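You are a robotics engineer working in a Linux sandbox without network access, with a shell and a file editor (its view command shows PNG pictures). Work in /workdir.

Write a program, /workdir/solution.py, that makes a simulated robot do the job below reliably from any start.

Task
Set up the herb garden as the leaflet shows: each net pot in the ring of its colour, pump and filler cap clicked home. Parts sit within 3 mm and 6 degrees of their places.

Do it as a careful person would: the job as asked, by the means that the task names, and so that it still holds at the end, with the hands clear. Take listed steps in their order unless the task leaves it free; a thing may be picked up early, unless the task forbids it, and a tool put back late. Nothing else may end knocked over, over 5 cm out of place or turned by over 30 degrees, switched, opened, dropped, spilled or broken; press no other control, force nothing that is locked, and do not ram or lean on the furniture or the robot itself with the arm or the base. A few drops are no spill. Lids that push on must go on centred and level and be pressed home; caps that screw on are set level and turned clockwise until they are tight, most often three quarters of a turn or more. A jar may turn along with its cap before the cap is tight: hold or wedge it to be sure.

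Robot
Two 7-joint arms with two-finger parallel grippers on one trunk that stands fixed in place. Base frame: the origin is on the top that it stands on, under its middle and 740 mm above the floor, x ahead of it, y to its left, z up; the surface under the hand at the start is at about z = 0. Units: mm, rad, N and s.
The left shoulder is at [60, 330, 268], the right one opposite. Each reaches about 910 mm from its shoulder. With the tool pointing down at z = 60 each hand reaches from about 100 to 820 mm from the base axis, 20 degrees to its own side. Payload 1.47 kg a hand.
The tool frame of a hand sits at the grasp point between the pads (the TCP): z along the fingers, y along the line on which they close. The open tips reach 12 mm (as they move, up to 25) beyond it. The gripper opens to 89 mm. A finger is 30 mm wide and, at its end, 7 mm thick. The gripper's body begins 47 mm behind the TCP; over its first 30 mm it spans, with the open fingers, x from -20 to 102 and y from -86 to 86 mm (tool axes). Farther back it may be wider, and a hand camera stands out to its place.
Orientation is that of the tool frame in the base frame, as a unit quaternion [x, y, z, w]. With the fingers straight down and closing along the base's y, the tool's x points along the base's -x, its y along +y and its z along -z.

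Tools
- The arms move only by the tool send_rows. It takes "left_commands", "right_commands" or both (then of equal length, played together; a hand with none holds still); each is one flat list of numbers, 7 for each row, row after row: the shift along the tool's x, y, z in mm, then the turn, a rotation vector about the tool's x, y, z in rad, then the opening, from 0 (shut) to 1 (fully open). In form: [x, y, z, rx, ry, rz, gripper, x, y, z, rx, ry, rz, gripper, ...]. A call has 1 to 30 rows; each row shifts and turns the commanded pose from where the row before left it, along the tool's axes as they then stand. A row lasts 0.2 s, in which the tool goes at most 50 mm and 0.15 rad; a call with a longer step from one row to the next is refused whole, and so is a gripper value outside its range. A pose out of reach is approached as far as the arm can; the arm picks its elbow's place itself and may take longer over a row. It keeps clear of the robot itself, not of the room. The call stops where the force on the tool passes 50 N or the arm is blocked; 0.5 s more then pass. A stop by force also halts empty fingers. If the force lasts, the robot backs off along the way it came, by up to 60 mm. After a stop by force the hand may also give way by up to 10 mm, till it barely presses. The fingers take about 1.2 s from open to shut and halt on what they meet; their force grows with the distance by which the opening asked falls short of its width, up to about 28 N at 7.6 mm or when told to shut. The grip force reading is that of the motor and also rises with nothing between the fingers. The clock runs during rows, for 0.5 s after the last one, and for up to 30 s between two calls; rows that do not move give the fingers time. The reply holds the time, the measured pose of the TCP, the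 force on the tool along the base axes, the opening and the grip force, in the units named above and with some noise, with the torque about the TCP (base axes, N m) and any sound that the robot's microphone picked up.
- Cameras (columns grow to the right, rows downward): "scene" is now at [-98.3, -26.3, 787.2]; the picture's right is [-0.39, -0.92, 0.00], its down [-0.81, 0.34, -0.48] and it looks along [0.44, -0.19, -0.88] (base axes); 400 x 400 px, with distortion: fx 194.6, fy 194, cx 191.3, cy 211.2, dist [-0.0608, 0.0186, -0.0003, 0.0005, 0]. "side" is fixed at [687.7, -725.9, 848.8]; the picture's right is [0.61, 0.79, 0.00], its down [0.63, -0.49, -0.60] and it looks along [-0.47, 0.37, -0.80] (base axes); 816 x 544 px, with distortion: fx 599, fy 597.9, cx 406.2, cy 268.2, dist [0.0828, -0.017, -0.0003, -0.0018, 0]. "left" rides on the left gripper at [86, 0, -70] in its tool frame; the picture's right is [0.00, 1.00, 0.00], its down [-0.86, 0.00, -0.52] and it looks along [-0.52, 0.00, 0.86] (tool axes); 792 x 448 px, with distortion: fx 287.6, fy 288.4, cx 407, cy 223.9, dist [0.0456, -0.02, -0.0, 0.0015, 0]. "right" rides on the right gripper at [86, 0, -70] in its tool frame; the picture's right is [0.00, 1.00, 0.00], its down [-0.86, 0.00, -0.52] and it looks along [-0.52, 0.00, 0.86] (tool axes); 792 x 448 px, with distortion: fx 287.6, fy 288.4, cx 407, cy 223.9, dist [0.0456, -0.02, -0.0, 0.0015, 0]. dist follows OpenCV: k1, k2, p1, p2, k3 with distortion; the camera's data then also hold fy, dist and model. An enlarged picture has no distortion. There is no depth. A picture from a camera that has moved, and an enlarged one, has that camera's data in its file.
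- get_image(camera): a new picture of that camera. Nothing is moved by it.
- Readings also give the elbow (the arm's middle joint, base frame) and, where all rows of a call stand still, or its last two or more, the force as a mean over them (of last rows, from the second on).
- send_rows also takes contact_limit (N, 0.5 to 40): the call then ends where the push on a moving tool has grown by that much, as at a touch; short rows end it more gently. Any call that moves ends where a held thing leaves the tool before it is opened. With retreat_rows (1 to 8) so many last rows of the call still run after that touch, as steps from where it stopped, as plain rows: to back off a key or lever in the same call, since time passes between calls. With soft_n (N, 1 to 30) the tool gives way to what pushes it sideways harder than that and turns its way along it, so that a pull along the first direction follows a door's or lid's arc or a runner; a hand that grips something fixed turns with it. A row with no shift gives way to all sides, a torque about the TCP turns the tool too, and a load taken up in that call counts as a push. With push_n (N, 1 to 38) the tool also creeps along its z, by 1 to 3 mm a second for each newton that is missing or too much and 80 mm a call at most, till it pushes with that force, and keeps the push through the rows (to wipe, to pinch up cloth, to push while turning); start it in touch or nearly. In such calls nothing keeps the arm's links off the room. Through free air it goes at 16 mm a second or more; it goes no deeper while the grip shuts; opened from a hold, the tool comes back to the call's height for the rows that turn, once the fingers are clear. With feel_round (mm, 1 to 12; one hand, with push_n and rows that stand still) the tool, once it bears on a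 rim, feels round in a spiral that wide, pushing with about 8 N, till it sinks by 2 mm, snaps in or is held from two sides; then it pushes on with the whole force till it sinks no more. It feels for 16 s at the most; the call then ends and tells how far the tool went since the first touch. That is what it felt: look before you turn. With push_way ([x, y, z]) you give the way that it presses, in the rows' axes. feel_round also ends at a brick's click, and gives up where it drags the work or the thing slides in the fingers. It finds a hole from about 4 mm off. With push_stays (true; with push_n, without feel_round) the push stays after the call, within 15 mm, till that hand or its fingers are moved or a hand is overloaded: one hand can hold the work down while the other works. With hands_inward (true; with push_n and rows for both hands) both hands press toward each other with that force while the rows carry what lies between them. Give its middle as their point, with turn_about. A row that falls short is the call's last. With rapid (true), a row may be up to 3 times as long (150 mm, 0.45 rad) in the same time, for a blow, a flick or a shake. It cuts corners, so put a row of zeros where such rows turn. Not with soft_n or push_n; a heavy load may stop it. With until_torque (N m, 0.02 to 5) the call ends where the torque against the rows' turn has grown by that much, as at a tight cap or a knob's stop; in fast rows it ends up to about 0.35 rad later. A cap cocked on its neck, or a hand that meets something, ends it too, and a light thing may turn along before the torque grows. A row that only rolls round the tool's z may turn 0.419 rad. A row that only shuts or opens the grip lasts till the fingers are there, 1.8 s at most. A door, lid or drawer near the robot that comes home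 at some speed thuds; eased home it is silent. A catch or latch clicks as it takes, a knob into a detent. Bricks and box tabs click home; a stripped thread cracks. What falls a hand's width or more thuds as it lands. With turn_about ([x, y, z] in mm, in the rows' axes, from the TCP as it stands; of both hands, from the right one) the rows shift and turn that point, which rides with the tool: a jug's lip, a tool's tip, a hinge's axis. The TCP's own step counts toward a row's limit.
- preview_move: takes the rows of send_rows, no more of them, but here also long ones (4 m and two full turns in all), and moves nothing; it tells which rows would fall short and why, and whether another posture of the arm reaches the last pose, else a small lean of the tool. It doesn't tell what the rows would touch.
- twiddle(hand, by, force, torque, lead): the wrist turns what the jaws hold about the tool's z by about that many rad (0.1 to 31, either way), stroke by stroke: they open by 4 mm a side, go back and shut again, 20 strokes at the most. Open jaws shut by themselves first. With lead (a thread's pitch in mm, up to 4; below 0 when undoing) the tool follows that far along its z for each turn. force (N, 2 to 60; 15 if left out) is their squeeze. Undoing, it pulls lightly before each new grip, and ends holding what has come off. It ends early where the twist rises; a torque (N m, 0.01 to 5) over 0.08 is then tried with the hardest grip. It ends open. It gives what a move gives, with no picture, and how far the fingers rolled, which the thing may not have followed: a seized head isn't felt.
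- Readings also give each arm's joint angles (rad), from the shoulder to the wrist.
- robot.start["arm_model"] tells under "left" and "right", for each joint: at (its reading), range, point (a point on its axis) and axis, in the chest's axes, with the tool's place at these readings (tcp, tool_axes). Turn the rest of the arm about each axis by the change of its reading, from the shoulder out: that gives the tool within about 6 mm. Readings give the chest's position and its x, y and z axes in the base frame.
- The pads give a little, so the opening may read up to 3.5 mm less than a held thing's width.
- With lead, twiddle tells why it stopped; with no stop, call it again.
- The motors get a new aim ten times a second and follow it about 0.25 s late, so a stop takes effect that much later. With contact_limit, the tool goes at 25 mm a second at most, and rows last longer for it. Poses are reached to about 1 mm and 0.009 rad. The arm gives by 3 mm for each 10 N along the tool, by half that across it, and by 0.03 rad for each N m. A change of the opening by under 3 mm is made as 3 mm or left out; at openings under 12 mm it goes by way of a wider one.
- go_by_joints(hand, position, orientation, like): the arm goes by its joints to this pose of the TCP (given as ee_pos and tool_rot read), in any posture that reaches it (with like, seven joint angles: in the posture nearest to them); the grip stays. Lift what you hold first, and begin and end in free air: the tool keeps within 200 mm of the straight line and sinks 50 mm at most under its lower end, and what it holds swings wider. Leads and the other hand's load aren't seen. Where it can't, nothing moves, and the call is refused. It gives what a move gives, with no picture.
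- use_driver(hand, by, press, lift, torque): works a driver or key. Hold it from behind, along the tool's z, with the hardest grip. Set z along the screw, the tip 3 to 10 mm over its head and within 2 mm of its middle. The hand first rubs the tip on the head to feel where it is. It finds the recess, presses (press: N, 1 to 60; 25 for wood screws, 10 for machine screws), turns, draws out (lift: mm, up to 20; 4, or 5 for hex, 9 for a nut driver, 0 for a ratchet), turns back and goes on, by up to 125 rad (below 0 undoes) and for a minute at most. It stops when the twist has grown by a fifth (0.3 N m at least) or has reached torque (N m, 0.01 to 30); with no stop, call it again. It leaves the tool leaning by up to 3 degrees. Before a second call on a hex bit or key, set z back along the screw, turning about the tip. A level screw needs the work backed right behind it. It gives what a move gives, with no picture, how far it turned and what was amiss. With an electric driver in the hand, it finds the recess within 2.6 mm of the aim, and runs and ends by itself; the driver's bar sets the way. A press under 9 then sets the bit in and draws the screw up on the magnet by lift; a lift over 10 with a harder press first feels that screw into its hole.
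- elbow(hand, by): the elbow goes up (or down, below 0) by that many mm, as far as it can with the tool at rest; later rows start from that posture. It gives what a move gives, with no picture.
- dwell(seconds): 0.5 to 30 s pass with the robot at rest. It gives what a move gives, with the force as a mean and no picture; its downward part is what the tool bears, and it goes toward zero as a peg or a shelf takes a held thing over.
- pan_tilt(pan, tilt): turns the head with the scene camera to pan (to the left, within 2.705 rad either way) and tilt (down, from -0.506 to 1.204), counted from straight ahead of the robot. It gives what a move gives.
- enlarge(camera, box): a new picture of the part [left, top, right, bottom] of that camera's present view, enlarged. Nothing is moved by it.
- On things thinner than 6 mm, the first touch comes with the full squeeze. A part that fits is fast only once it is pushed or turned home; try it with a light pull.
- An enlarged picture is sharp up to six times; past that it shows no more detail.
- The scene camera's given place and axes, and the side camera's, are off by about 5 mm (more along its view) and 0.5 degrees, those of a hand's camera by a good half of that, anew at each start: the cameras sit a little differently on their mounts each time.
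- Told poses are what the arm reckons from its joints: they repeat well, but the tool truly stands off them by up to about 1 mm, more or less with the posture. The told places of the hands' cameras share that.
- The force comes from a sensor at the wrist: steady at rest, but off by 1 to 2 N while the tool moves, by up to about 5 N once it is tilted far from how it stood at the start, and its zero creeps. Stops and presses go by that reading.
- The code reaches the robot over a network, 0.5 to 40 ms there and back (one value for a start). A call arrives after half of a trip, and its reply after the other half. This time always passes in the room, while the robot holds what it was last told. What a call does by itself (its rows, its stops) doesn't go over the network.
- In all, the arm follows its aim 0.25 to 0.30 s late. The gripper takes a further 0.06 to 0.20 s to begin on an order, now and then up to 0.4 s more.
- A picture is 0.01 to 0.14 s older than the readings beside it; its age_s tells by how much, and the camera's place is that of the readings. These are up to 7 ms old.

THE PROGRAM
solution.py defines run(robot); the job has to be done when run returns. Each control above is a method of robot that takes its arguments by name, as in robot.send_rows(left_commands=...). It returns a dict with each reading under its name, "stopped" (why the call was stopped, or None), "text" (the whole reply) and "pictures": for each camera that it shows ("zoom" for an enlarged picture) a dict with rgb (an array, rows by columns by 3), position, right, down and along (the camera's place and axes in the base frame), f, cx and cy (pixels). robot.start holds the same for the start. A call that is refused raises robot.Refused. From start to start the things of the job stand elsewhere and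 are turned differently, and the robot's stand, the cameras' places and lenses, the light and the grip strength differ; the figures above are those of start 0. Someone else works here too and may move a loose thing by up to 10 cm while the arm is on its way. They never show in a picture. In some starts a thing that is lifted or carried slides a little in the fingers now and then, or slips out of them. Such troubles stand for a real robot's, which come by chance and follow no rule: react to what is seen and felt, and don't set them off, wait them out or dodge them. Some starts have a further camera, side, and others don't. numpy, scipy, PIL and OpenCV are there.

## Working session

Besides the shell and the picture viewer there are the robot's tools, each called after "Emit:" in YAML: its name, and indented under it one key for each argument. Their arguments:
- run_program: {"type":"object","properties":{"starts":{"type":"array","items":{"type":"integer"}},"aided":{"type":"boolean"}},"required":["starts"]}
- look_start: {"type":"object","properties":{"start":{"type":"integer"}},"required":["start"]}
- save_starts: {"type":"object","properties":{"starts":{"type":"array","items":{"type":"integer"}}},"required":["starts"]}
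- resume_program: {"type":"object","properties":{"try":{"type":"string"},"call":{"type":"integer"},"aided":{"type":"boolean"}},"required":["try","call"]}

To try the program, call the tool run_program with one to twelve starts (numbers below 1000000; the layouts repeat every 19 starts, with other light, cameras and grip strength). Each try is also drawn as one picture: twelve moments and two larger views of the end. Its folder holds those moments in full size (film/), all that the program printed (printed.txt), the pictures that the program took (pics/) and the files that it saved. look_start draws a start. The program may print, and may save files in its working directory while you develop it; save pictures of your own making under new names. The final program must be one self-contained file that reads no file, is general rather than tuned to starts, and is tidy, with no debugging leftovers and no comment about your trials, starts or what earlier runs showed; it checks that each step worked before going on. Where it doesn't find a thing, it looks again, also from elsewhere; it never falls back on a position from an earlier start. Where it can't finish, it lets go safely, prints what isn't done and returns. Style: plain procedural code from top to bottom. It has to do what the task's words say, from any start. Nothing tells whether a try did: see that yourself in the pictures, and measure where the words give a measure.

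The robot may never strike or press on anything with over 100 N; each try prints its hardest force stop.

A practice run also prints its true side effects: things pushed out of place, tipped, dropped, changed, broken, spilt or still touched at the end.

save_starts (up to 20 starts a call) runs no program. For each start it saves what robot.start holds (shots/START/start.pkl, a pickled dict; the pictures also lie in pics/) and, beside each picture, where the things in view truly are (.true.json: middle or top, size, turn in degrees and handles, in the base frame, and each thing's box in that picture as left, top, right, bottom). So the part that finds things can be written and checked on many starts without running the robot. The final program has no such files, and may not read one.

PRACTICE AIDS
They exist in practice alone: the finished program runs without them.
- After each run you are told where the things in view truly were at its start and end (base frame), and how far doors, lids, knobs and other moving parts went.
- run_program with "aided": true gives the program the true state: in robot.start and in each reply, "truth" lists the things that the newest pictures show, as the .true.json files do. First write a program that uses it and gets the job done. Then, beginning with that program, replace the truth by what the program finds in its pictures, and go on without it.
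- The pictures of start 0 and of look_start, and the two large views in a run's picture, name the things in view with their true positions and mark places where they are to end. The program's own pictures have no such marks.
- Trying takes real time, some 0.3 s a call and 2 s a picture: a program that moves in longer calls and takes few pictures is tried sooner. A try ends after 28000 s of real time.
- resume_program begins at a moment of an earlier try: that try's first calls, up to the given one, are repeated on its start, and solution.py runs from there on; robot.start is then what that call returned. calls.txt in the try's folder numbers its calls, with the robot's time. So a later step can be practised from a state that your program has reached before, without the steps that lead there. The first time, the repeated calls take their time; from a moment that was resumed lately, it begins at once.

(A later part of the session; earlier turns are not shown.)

```bash
cd /workdir; cat src/e_world.py
```

```text
# ---------------------------------------------------------------- what stands where

ROUND = ("float", "pump", "pot", "plug", "dome", "cap")


def scenery(*apart_from):
    """Kind and pose of all that is known to stand on the table."""
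    return state.fixtures + [(part.kind, part.pose) for part in state.parts.values()
                             if part.pose is not None and part.name not in [each.name for each in apart_from]]


def goal_of(part):
    """Where a part is to end. Parts that sit loosely on the deck make up for half of its play in the tank."""
    base = state.parts[part.base]
    goal = base.pose @ part.seat
    if part.kind in ("pot", "plug", "dome") and base.done:
        goal[:2, 3] = (goal + goal_of(base) @ part.seat)[:2, 3] / 2
    return goal


def lose(part):
    """Notes that a part has to be looked for, round the place where it was."""
    if part.pose is not None:
        part.pose, part.last_pose, part.done = None, part.pose, False


def move_assembly(pose):
    """Notes a new pose of the tank; all that is fitted to it goes along."""
    change = pose @ inverse(state.parts["tank"].pose)
    for part in state.parts.values():
        if part.done or part.kind == "tank":
            part.pose = change @ part.pose


def take_view(hand, points=None):
    """Enlarges the part of the hand camera's picture that holds the points, or else all that is above the fingers."""
    lens = state.robot.start["pictures"][hand]
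    size, centre = np.array(lens["rgb"].shape[1::-1]), np.array([lens["cx"], lens["cy"]])
    if points is None:
        spot, half = centre * [1, 0], 0.31 * size
    else:
        local = apply(inverse(tool_pose(hand) @ state.camera_on_tool[hand] @ state.mount[hand]), points)
        pixels = np.clip(centre + lens["f"] * local[:, :2] / np.maximum(local[:, 2:], 10), 0, size)
        spot = (pixels.min(0) + pixels.max(0)) / 2
        half = size / 2 * np.clip(1.1 * (np.ptp(pixels, axis=0) / size).max(), 0.3, 1)
    spot = np.clip(spot, half, size - half)
    box = [int(x) for x in (*(spot - half), *(spot + half))]
    return make_view(hand, state.robot.enlarge(camera=hand, box=box)["pictures"]["zoom"])


def showing(views, kind, pose):
    least = 0.3 if len(views) > 1 else 0.12
    return [view for view in views if in_sight(view, apply(pose, SHAPES[kind]["points"][::3])).mean() > least]


def merit(part, pose, views, blockers):
    """How well the views bear out a pose: 0 if they do not."""
    support = edge_support(part.kind, pose, views, blockers)
    share = colour_share(part.kind, part.colour, pose, views, blockers) if part.colour else 1
    return support + share if support > 0.42 and share > 0.25 and 1.5 * support + share > 1.23 else 0


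def measure(part, guess, views, shift, turn, rough=1):
    """Fits a part near a guess; gives the merit and the pose."""
    views = showing(views, part.kind, guess)
    if not views:
        return 0, guess
    blockers = in_the_way(part.kind, guess, views, scenery(part))
    turn = np.multiply(turn, (1, 1, part.kind not in ROUND))
    pose = fit(part.kind, guess, views, doubt(shift, turn, turn_axes=guess), blockers, rough)
    return merit(part, pose, views, blockers), pose


def ground_levels(spot):
    """The heights of the level surfaces on which a thing may rest at a spot."""
    for name, floor in (("deck", 5), ("tank", FLOOR_Z)):
        pose = state.parts[name].pose
        if pose is not None and (np.abs(apply(inverse(pose), spot)[:2]) < (56, 126)).all():
            return [pose[2, 3] + floor]
    return [0, 8]


def settled(part, pose):
    """The pose made exactly upright and set down on the ground, where it nearly is so."""
    if lean(pose) < 0.06:
        pose = nudged(part.kind, pose, np.r_[0, 0, 0, turn_between(pose[:3, 2], UP)])
    foot = apply(pose, SHAPES[part.kind]["corners"])[:, 2].min()
    gap = min((level - foot for level in ground_levels(pose[:3, 3])), key=abs)
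    return shifted(pose, gap * UP) if part.kind in ROUND and abs(gap) < 5 else pose


def end_over_end(kind, pose):
    return pose @ frame(2 * SHAPES[kind]["middle"], about_y(np.pi))


def guesses_by_colour(part, views, area, grounds):
    kind, lost = part.kind, part.last_pose is not None
    open_to = ("tank", "dome") if kind == "pump" else ("tank", "deck", "dome") if kind in ROUND else ()
    known = [each for each in scenery(part) if each[0] not in open_to]
    leanings = RESTS[kind] + (0.4, 0.8, 1.15, 1.95, 2.35, 2.75) * (lost and kind in ROUND)
    scored = [each for ground in grounds
              for each in colour_guesses(kind, part.colour or "white", views, ground, leanings, area, known)]
    off = (6, (0.1, 0.1, 0.06)) if kind not in ROUND else (4, (0.15, 0.15, 0)) if lost else (3, (0.12, 0.05, 0))
    return [(pose, *off) for _, pose in sorted(scored, key=lambda each: -each[0])[:8 * len(grounds)]]


def guesses_by_outline(part, views, area, grounds):
    kind, lost, free, guesses = part.kind, part.last_pose is not None, area.copy(), []
    for other, pose in scenery(part):
        if other not in ("tank", "deck", "rack"):
            paint(free, [plan_cells(apply(pose, solid)) for solid in SHAPES[other]["solids"]], 0)
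    for ground, (leaning, rise, level, turns, most, turn) in product(grounds, OUTLINES[kind][:None if lost else 1]):
        rest = resting(kind, (ground + rise) * UP, leaning, 0)
        for pose in outline_guesses(kind, views, rest, ground + rise + level, np.radians(turns), free, most):
            guesses += [(pose, 3, turn)] + [(end_over_end(kind, pose), 3, turn)] * (lost and kind == "dome")
    return guesses


def guesses_for(part, views, area):
    """Rough poses of a part, each with the shift and the turns by which it may be off.

    A part that has been lost may have fallen onto other things and may lean in any way.
    """
    lost, guesses = part.last_pose is not None, []
    grounds = (4, 30, LEDGE_Z + 5, 85) if lost else (4,)
    if part.colour or part.kind == "post" and lost:
        guesses += guesses_by_colour(part, views, area, grounds)
    if not part.colour:
        guesses += guesses_by_outline(part, views, area, grounds)
    return guesses


def search(part, views, area, least=0):
    """Looks for a part in the views, within an area of the plan, and notes where it is."""
    guesses = guesses_for(part, views, area)
    guesses += [(goal_of(each), 3, 0.05) for each in state.parts.values() if each.kind == part.kind and each.base
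                and (each.base == "tank" or state.parts[each.base].done) and not each.done]
    found = [measure(part, guess, views, shift, turn, rough=2) for guess, shift, turn in guesses]
    taken = [middle(kind, pose) for kind, pose in scenery(part) if kind == part.kind]
    found = [(score, pose) for score, pose in found
             if score > least and all(np.linalg.norm(middle(part.kind, pose) - spot) > 22 for spot in taken)]
    part.pose = settled(part, max(found, key=lambda each: each[0])[1]) if found else None
    return bool(found)


def find_tank(views):
    """The tank's pose, or None. Each view is judged by itself, as the cameras may not yet be calibrated."""
    found = [(0.55, None)]
    for guess in outline_guesses("tank", views, frame(), RIM_Z, np.radians(range(-180, 180, 4)), state.table, 2):
        for pose in (guess, guess @ frame(axes=about_z(np.pi))):
            seeing = showing(views, "tank", pose)
            pose = fit("tank", pose, seeing, doubt((3, 3, 0), (0, 0, 0.03)), rough=2)
            supports = [edge_support("tank", fit("tank", pose, [view], doubt((3, 3, 4), (0, 0, 0.01))), [view])
                        for view in seeing]
            found.append((sum(supports) / (len(supports) + 0.2), pose))
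    return max(found, key=lambda each: each[0])[1]


def ring_colours(views):
    """The colour of each of the deck's rings."""
    shares = np.zeros((4, 4))
    for view in views:
        for row, y in enumerate(RING_Y):
            points = apply(state.parts["deck"].pose, circle(23, 5, RING_X, y))
            columns, rows = project(view, points[in_sight(view, points)]).astype(int).T
            shares[row] += [colour_mask(view, colour)[rows, columns].sum() if len(rows) else 0
                            for colour in POT_COLOURS]
    return [POT_COLOURS[k] for k in linear_sum_assignment(shares, maximize=True)[1]]


# ---------------------------------------------------------------- keeping clear of things

def obstacles(things):
    """Points on the surfaces of the boards and the things."""
    cells = np.argwhere(state.boards[::3, ::3]) * 3
    boards = np.column_stack([PLAN_X[cells[:, 0]], PLAN_Y[cells[:, 1]], np.full(len(cells), 8.0)])
    return np.vstack([boards] + [apply(pose, SHAPES[kind]["skin"]) for kind, pose in things])


def hand_boxes(width, widest=None):
    return finger_boxes(width, widest) + [np.add(box, (-5, 5) * 3) for box in BODY_BOXES + CAMERA_BOXES]


def clearance(pose, boxes, points):
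    """The least distance, up to 30 mm, from boxes that ride on the tool to the points and to the table."""
    low, high = np.reshape(boxes, (-1, 3, 2)).transpose(2, 0, 1)
    gap = min(30, (apply(pose, (low + high) / 2)[:, 2] - (high - low) / 2 @ np.abs(pose[2, :3])).min())
    local = apply(inverse(pose), points)
    local = local[((local > low.min(0) - 30) & (local < high.max(0) + 30)).all(1)]
    for box_low, box_high in zip(low, high):
        outside = np.maximum(np.maximum(box_low - local, local - box_high), 0)
        gap = np.sqrt((outside * outside).sum(1).min(initial=max(gap, 0) ** 2))
    return gap


def routes(hand, start, goal):
    """Stations on ways up, across and down, ever higher, also by way of upright poses or back the way it came."""
    for back in ([], state.way_back[hand]):
        start = back[-1] if back else start
        for z in np.arange(min(start[2, 3], goal[2, 3]), 426, 25):
            up, over = (at_height(pose, max(z, pose[2, 3])) for pose in (start, goal))
            yield [*back, up, over]
            yield [*back, up, upright(hand, up), upright(hand, over), over]
            yield [*back, upright(hand, up), upright(hand, over)]


def travel(hand, goal):
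    """Goes to a goal by the lowest route on which the hand and what it holds clear everything."""
    start, held = state.aim[hand], state.held if state.held and state.held.hand == hand else None
    boxes = hand_boxes(*sorted([jaw_width(hand), FULL_WIDTH * state.opening[hand]]))
    points = obstacles([(kind, pose) for kind, pose in (scenery(held.part) if held else scenery())
                        if kind not in ("column", "pole")])
    if held:
        for solid in SHAPES[held.part.kind]["solids"]:
            corners = apply(held.pose, solid)
            boxes.append(np.column_stack([corners.min(0), corners.max(0)]).ravel())
    first, last = (min(20, clearance(pose, boxes, points) - 3) for pose in (start, goal))
    for stations in routes(hand, start, goal):
        legs = [(a, b, need) for a, b, need in zip([start, *stations], [*stations, goal],
                                                   [first, *[20] * (len(stations) - 1), last])
                if not np.allclose(a, b, atol=0.01)]
        if (all(clearance(pose, boxes, points) >= need for a, b, need in legs[::-1] for pose in [a, *arc(hand, a, b)])
                and in_reach(hand, *stations, goal)):
            if np.linalg.norm(goal[:2, 3] - start[:2, 3]) > 100:
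                state.way_back[hand] = stations[::-1]
            return follow(hand, [pose for a, b, _ in legs for pose in [*arc(hand, a, b), b]][:-1] or [goal])
    raise Trouble(f"the {hand} hand has no free way")


def park(hand):
    goal = pointing_down((230, 600 * SIDE[hand], 380), np.pi)
    if np.linalg.norm(state.aim[hand][:3, 3] - goal[:3, 3]) > 10:
        travel(hand, goal)


def untwist(hand):
    """Gives an arm its plain posture back once it has wound itself up about the upper arm."""
    if abs(state.reading[hand + "_joint angles"][2]) > 1.2:
        park(hand)
        _, azimuth, _, roll, *_ = polar(hand, tool_pose(hand))
        like = np.multiply(state.reading[hand + "_joint angles"], (0, 1, 0, 1, 0, 1, 0))
        like[0], like[6] = -SIDE[hand] * azimuth, SIDE[hand] * roll
        with suppress(state.robot.Refused):
            state.reading = state.robot.go_by_joints(hand=hand, position=state.reading[hand + "_ee_pos"],
                                                     orientation=state.reading[hand + "_tool_rot"], like=like.tolist())
            state.aim[hand] = tool_pose(hand)


def make_room(hand):
    """Sends the other hand out of the way."""
    park(OTHER[hand])


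# ---------------------------------------------------------------- looking round

SURVEY = ((280, 560, 380, 0), (280, 330, 380, 0), (260, 60, 380, 0),
          (410, 60, 380, 0.3), (410, 330, 380, 0.3), (410, 560, 380, 0.3))
SECOND_SURVEY = ((400, 670, 330, 0.15), (400, 450, 330, 0.15), (400, 190, 330, 0.15),
                 (230, 150, 300, -0.15), (320, 400, 300, -0.15), (200, 620, 300, -0.15))


def survey(stations):
    """Views of the whole table."""
    views = []
    for hand in HANDS:
        make_room(hand)
        for x, y, z, pitch in stations:
            try:
                travel(hand, pointing_down((x, SIDE[hand] * y, z), np.pi, pitch))
                views.append(take_view(hand))
            except Trouble:
                continue
    return views


def viewpoint(hand, spot, roll, distance):
    """The tool pose from which the camera sees a spot just above the fingers."""
    pose = pointing_down((0, 0, 0), np.arctan2(*(spot[:2] - SHOULDER[hand])[::-1]) + np.pi + roll)
    return shifted(pose, spot - apply(pose @ state.camera_on_tool[hand], distance * unit(np.array([0, -0.2, 1]))))


def views_round(hand, spot, stations):
    """Views of a spot from above, each with a roll of the wrist and a distance."""
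    views = []
    for roll, distance in stations:
        try:
            travel(hand, viewpoint(hand, spot, roll, distance))
            views.append(take_view(hand))
        except Trouble:
            continue
    return views


def nearer_hand(spot):
    return "left" if spot[1] > 0 else "right"


def look_at(part):
    """Brings a hand's camera over a part; gives the hand."""
    spot = middle(part.kind, part.pose)
    for hand in sorted(HANDS, key=lambda hand: np.linalg.norm(spot[:2] - SHOULDER[hand])):
        make_room(hand)
        for roll in (0, 1, -1):
            try:
                travel(hand, viewpoint(hand, spot, roll, 230))
                return hand
            except Trouble:
                continue
    raise Trouble(f"no hand can look at the {part.name}")


def look_round(spot, distance):
    make_room(nearer_hand(spot))
    return views_round(nearer_hand(spot), spot, [(roll, distance) for roll in (-1.0, 0.0, 1.0)])


def area_round(spot, radius):
    return state.table * (np.hypot(PLAN_X[:, None] - spot[0], PLAN_Y - spot[1]) < radius)


def search_and_confirm(part, views, area):
    """Looks for a part in the views and then, from near by, at each place where it seems to be."""
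    for _ in range(3):
        if not search(part, views, area):
            break
        spot = middle(part.kind, part.pose)
        if search(part, look_round(spot, 260) or views, area_round(spot, 50), least=1.3 if part.colour else 1.55):
            return True
        area = area * (1 - area_round(spot, 30))
    return False


def find_again(part):
    """Looks for a part round the place where it was, then over the whole table."""
    views, area = [], state.table
    for stations in (None, SURVEY, SECOND_SURVEY):
        if stations:
            views, area = views + survey(stations), state.table
        elif part.last_pose is not None:
            spot = middle(part.kind, part.last_pose) * [1, 1, 0] + 30 * UP
            views, area = look_round(spot, 400), area_round(spot, 220)
        if part.kind != "tank":
            if views and search_and_confirm(part, views, area):
                return
        elif (pose := find_tank(views)) is not None:
            part.pose = part.last_pose
            return move_assembly(pose)
    raise Hopeless(f"the {part.name} is not to be seen")


def get_bearings():
    """Finds the tank, calibrates the cameras on it and then finds everything else."""
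    tank = state.parts["tank"]
    views = survey(SURVEY)
    tank.pose = find_tank(views)
    if tank.pose is None:
        views += survey(SECOND_SURVEY)
        tank.pose = find_tank(views)
    if tank.pose is None:
        raise Hopeless("the tank is not to be seen")
    state.white = {hand: white_point(views, tank.pose) for hand in HANDS}
    search(state.parts["post"], views, state.table)
    leaflet = tank.pose @ frame((208, 0, 0))
    state.fixtures.append(("leaflet", fit("leaflet", leaflet, views, doubt((6, 6, 0), (0, 0, 0.01)), rough=2)))
    for hand in HANDS[::-1]:
        make_room(hand)
        stations = [(roll, distance) for k, roll in enumerate((-2.3, -0.8, 0.8, 2.3))
                    for distance in (410, 190)[::(-1) ** k]]
        own = views_round(hand, apply(tank.pose, RIM_Z * UP), stations)
        own += showing([view for view in views if view["hand"] == hand], "tank", tank.pose)
        tank.pose = calibrate(hand, tank.pose, own)
        state.white[hand] = white_point(own, tank.pose)
    map_table(views, tank.pose)
    for stations in (None, SECOND_SURVEY):
        missing = [part for part in state.parts.values() if part.pose is None or part.name == "post" and not stations]
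        views += survey(stations) if missing and stations else []
        for part in missing:
            search(part, views, state.table)
    if state.parts["post"].pose is not None:
        state.fixtures.append(("rack", state.parts["post"].pose))
    if state.parts["deck"].pose is None:
        raise Hopeless("the deck is not to be seen")
    state.rings = ring_colours(views)
```

```bash
cd /workdir; cat src/f_plan.py
```

```text
# ---------------------------------------------------------------- choosing how to hold a part

# Where the fingertips lie on each kind of part, and how wide it is there.
HOLDS = {"float": [((0, 0, 50), 6), ((0, 0, 10), 24)], "pump": [((0, 0, 12), 32), ((0, 0, 17), 32)],
         "pot": [((0, 0, 36), 42), ((0, 0, 31), 42)], "plug": [((0, 0, 44.5), 28.4), ((0, 0, 34), 28.4)],
         "dome": [((0, 0, 14), 50)], "cap": [((0, 0, 7.5), 24.8), ((0, 0, 11), 24.8)],
         "post": [((0, 0, 142), 16), ((0, 0, 115), 16), ((0, 0, 85), 16)],
         "deck": [((-44, 0, 11.5), 11.2)], "lamp": [((-16, 0, -13), 24.6), ((-16, 0, -8), 24.6), ((-6, 0, -9), 24.6)]}
# Further holds for parts that stand on their heads.
FOOT_HOLDS = {"pot": [((0, 0, 14), 30.2)], "cap": [((0, 0, 9), 24.8)]}
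BACK_OFF = 70.0
JAW_GAPS = (8.0, 4.0)
LEAST_ROOM = 1.2
# A part may be let go this far above its place, should the fingertips come down first.
LEEWAY = 2.5 * UP


def grips(kind, pitches):
    """Ways to hold a part: the tool's pose on it and its width. With a positive pitch the camera is uppermost."""
    found, holds = [], HOLDS[kind] + FOOT_HOLDS.get(kind, []) * (max(pitches) > 2)
    sides = {"deck": (np.pi / 2, -np.pi / 2), "lamp": (np.pi, 0)}.get(kind, (0,))
    for pitch, (rank, (point, width)), side in product(pitches, enumerate(holds), sides):
        if kind == "deck":
            point = point + 15 * abs(pitch) * UP
        if kind == "post" and pitch > 0.6:
            point = np.add(point, (15 * abs(np.cos(pitch)) - 5.5, 0, 0))
        pose = backed_off(pointing_down(point, side, pitch), tip_reach(width))
        if clearance(shifted(pose, 500 * UP), hand_boxes(width + 2 * JAW_GAPS[1]), SHAPES[kind]["skin"] + 500 * UP) > 2:
            found.append(SimpleNamespace(pose=pose, width=width, cost=4 * abs(pitch - pitches[0]) + 2 * rank))
    return found


def end_grips(kind):
    """Ways to hold a round part by its two ends."""
    length = np.ptp(SHAPES[kind]["corners"][:, 2])
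    across = backed_off(pointing_down((-5, 0, length / 2), 0, np.pi / 2), tip_reach(length))
    return [SimpleNamespace(width=length, cost=0, pose=across @ frame(axes=about_z(roll)))
            for roll in (np.pi / 2, -np.pi / 2)]


def spun(kind, pose):
    """All the poses in which a part looks the same."""
    if kind in ROUND:
        pose = frame(pose[:3, 3], about_z(np.arctan2(pose[1, 2], pose[0, 2])) @ about_y(lean(pose)))
    count = 24 if kind in ROUND else 4 if kind == "post" else 1
    ends = [pose, end_over_end(kind, pose)] if kind == "post" else [pose]
    return [end @ frame(axes=about_z(2 * np.pi * k / count)) for end in ends for k in range(count)]


def backed_off(pose, by=BACK_OFF):
    return pose @ frame(-by * UP)


def strain(hand, pose):
    """How awkward a tool pose is for the arm; infinite if it is not worth asking about."""
    radius, _, _, roll, _, inward = polar(hand, pose)
    wrist = apply(pose, -250 * UP)
    wrist_radius = np.linalg.norm(wrist[:2] - SHOULDER[hand])
    intrusion = max(0, 260 - np.linalg.norm(pose[:2, 3] - SHOULDER[OTHER[hand]]))
    if (abs(roll) > 2.8 or pose[2, 2] > -0.15 or not 162 < wrist_radius < 700 or np.hypot(*wrist[:2]) < 90
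            or intrusion and pose[0, 3] < 170
            or any(np.allclose(pose, failed, atol=(0.2, 0.2, 0.2, 15)) for failed in state.failed[hand])):
        return np.inf
    cramped = max(0, 230 - min(radius, wrist_radius)) / 50
    return ((0.3 + cramped) * roll ** 2 + max(0, 220 - wrist_radius, wrist_radius - 600) / 15
            + 5 * max(0, -inward - 0.3) + intrusion / 25)


def jaw_gap(pose, width, points):
    """How wide the jaws can stand off a part on the way in or out, and the clearance that this leaves."""
    def room(gap):
        boxes, least = hand_boxes(width - 2, width + 2 * gap), 30
        for by in (0, 12, 35, BACK_OFF):
            least = min(least, clearance(backed_off(pose, by), boxes, points)) if least > 0 else 0
        return least
    narrow = room(JAW_GAPS[1])
    return (JAW_GAPS[0] if narrow and room(JAW_GAPS[0]) >= min(narrow, 4) - 0.1 else JAW_GAPS[1]), narrow


def rated(hand, poses, width, points):
    """Those of the tool poses that keep clear of the points, each with its cost, the cheapest first."""
    result = []
    for pose in poses:
        cost = strain(hand, pose)
        if cost < np.inf:
            gap, room = jaw_gap(pose, width, points[np.linalg.norm(points - pose[:3, 3], axis=1) < 380])
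            if room > LEAST_ROOM:
                result.append((cost + 12 / room + 2 * (gap < JAW_GAPS[0]), pose))
    return sorted(result, key=lambda each: each[0])


def first_in_reach(hand, choices, spare=1):
    """The first of a few rated poses that the hand can reach, with some way to spare, and lift from; or None."""
    for _, pose in choices[:4]:
        make_room(hand)
        steps, inward = np.linspace(0, BACK_OFF, 6), np.r_[spare * unit(SHOULDER[hand] - pose[:2, 3]), 0]
        way_in, way_up = [backed_off(pose, by) for by in steps[::-1]], [shifted(pose, inward + by * UP) for by in steps]
        if in_reach(hand, *way_in, *way_up, skip=1):
            return pose
    return None


def best_pose(hand, poses, width, points):
    return first_in_reach(hand, rated(hand, poses, width, points))


def free_spots(hand, part, points):
    """Spots of bare table with room round them, the more so beside tall things; the handiest come first."""
    size = SHAPES[part.kind]["radius"]
    bare = cv2.erode(state.bare * state.table, disc(2 * size + 10))[::15, ::15]
    to_edge = CELL * cv2.distanceTransform(np.pad(state.table, 1), cv2.DIST_L2, 3)[1:-1:15, 1:-1:15][bare > 0]
    spots = np.array([plan_point(15 * index, 0) for index in np.argwhere(bare)]).reshape(-1, 3)
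    radii = np.linalg.norm(spots[:, :2] - SHOULDER[hand], axis=1)
    tall = points[points[:, 2] > 10][::4]
    room = np.array([(np.linalg.norm(tall[:, :2] - spot[:2], axis=1) - 0.4 * tall[:, 2]).min() for spot in spots])
    cost = (np.linalg.norm(spots - part.pose[:3, 3], axis=1) + np.abs(radii - 400)
            - 3 * np.minimum(room - size, 60) - 3 * np.minimum(to_edge, 120))
    usable = (radii > 290) & (radii < 600) & (spots[:, 0] > 120) & (room > size + 12)
    return spots[usable][np.argsort(cost[usable])]


def ways_to(hand, kind, pose, grip, points):
    """The rated tool poses in which a grip meets a part at a pose."""
    return rated(hand, [each @ grip.pose for each in spun(kind, pose)], grip.width, points)


def stopover(hand, part, grip, leaning, points):
    """A pose on a free spot in which the grip can leave the part; if lying, so that it can be stood up from there."""
    for spot in free_spots(hand, part, points)[:60]:
        towards = np.arctan2(*(SHOULDER[hand] - spot[:2])[::-1])
        for turn in (0, 0.8, -0.8, 1.6, -1.6) if leaning else (np.pi,):
            rest = resting(part.kind, spot, leaning, towards + turn)
            poses = [shifted(each @ grip.pose, LEEWAY) for each in spun(part.kind, rest)[::1 if leaning else 2]]
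            choices = rated(hand, [pose for pose in poses if strain(hand, pose) < 2.5], grip.width, points)[:1]
            if choices and leaning:
                onward = (way for each in grips(part.kind, (1.1, 0.8))
                          for way in ways_to(hand, part.kind, rest, each, points))
                choices = choices if any(cost < 10 for cost, _ in onward) else []
            pose = first_in_reach(hand, choices)
            if pose is not None:
                return shifted(pose, -LEEWAY) @ inverse(grip.pose)
    return None


def stages(part):
    """What to try for a part, in turn: how it is to lean at a stopover (None: straight to its seat), and grips."""
    kind, slight = part.kind, (0, 0.25, -0.25, 0.45, -0.45)
    if kind == "post":
        return [(None, grips(kind, slight + (0.95, 1.1, 1.25))), (1.57, grips(kind, (1.57, 1.3, 1.85)))]
    if kind not in ROUND:
        return [(None, grips(kind, slight)), (0, grips(kind, slight))]
    points, lying = obstacles(scenery(part)), RESTS[kind][1]
    roomy = any(ways_to(hand, kind, goal_of(part), grip, points) for grip in grips(kind, (0,)) for hand in HANDS)
    return [(None, grips(kind, (0,) if roomy else slight)),
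            (0, grips(kind, (0, -0.3, 0.3, -0.5, -0.65) if lean(part.pose) < 0.6 else (0.8, 0.95, 1.1, 1.25))),
            (0, grips(kind, (0.5, 0.65, 1.35))),
            (lying, grips(kind, (2.4, -2.4, 2, -2, 2.65, -2.65) if lean(part.pose) > 2 else (1.4, -1.4, 1.7, -1.7, 2, -2))),
            (lying, end_grips(kind))]


def plan_move(part, to_try, ignoring=()):
    """Chooses hand, grip and tool pose for taking a part to its seat or to a stopover; None if there is no way."""
    points = obstacles(scenery(part, *ignoring))
    for leaning, some_grips in to_try:
        options = []
        for grip, hand in product(some_grips, HANDS):
            picks = ways_to(hand, part.kind, part.pose, grip, points)
            places = ways_to(hand, part.kind, goal_of(part), grip, points) if picks and leaning is None else [(0, None)]
            if picks and places:
                cost = picks[0][0] + places[0][0] + grip.cost + 1.5 * (state.aim[hand][2, 3] > 370)
                options.append((cost, hand, grip, picks, places))
        for spare, (_, hand, grip, picks, places) in product((12, 4), sorted(options, key=lambda option: option[0])):
            plan = SimpleNamespace(part=part, hand=hand, grip=grip, pick=first_in_reach(hand, picks, spare), rest=None)
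            if plan.pick is not None and leaning is not None:
                plan.rest = stopover(hand, part, grip, leaning, points)
                if plan.rest is not None:
                    return plan
            elif plan.pick is not None and first_in_reach(hand, places, spare) is not None:
                return plan
    return None


def plan_for(part):
    """The next move towards fitting a part: if it is hemmed in, that of a neighbour out of the way."""
    plan = plan_move(part, stages(part))
    if plan:
        return plan
    loose = [other for other in state.parts.values()
             if other is not part and other.kind in ROUND and other.pose is not None and not other.done]
    wish = plan_move(part, stages(part), ignoring=loose)
    for other in loose if wish else ():
        if jaw_gap(wish.pick, wish.grip.width, obstacles([(other.kind, other.pose)]))[1] <= LEAST_ROOM:
            plan = plan_move(other, stages(other)[1:])
            if plan:
                return plan
    state.failed = {hand: [] for hand in HANDS}
    lose(part)
    raise Trouble(f"no hand can get at the {part.name}")
```

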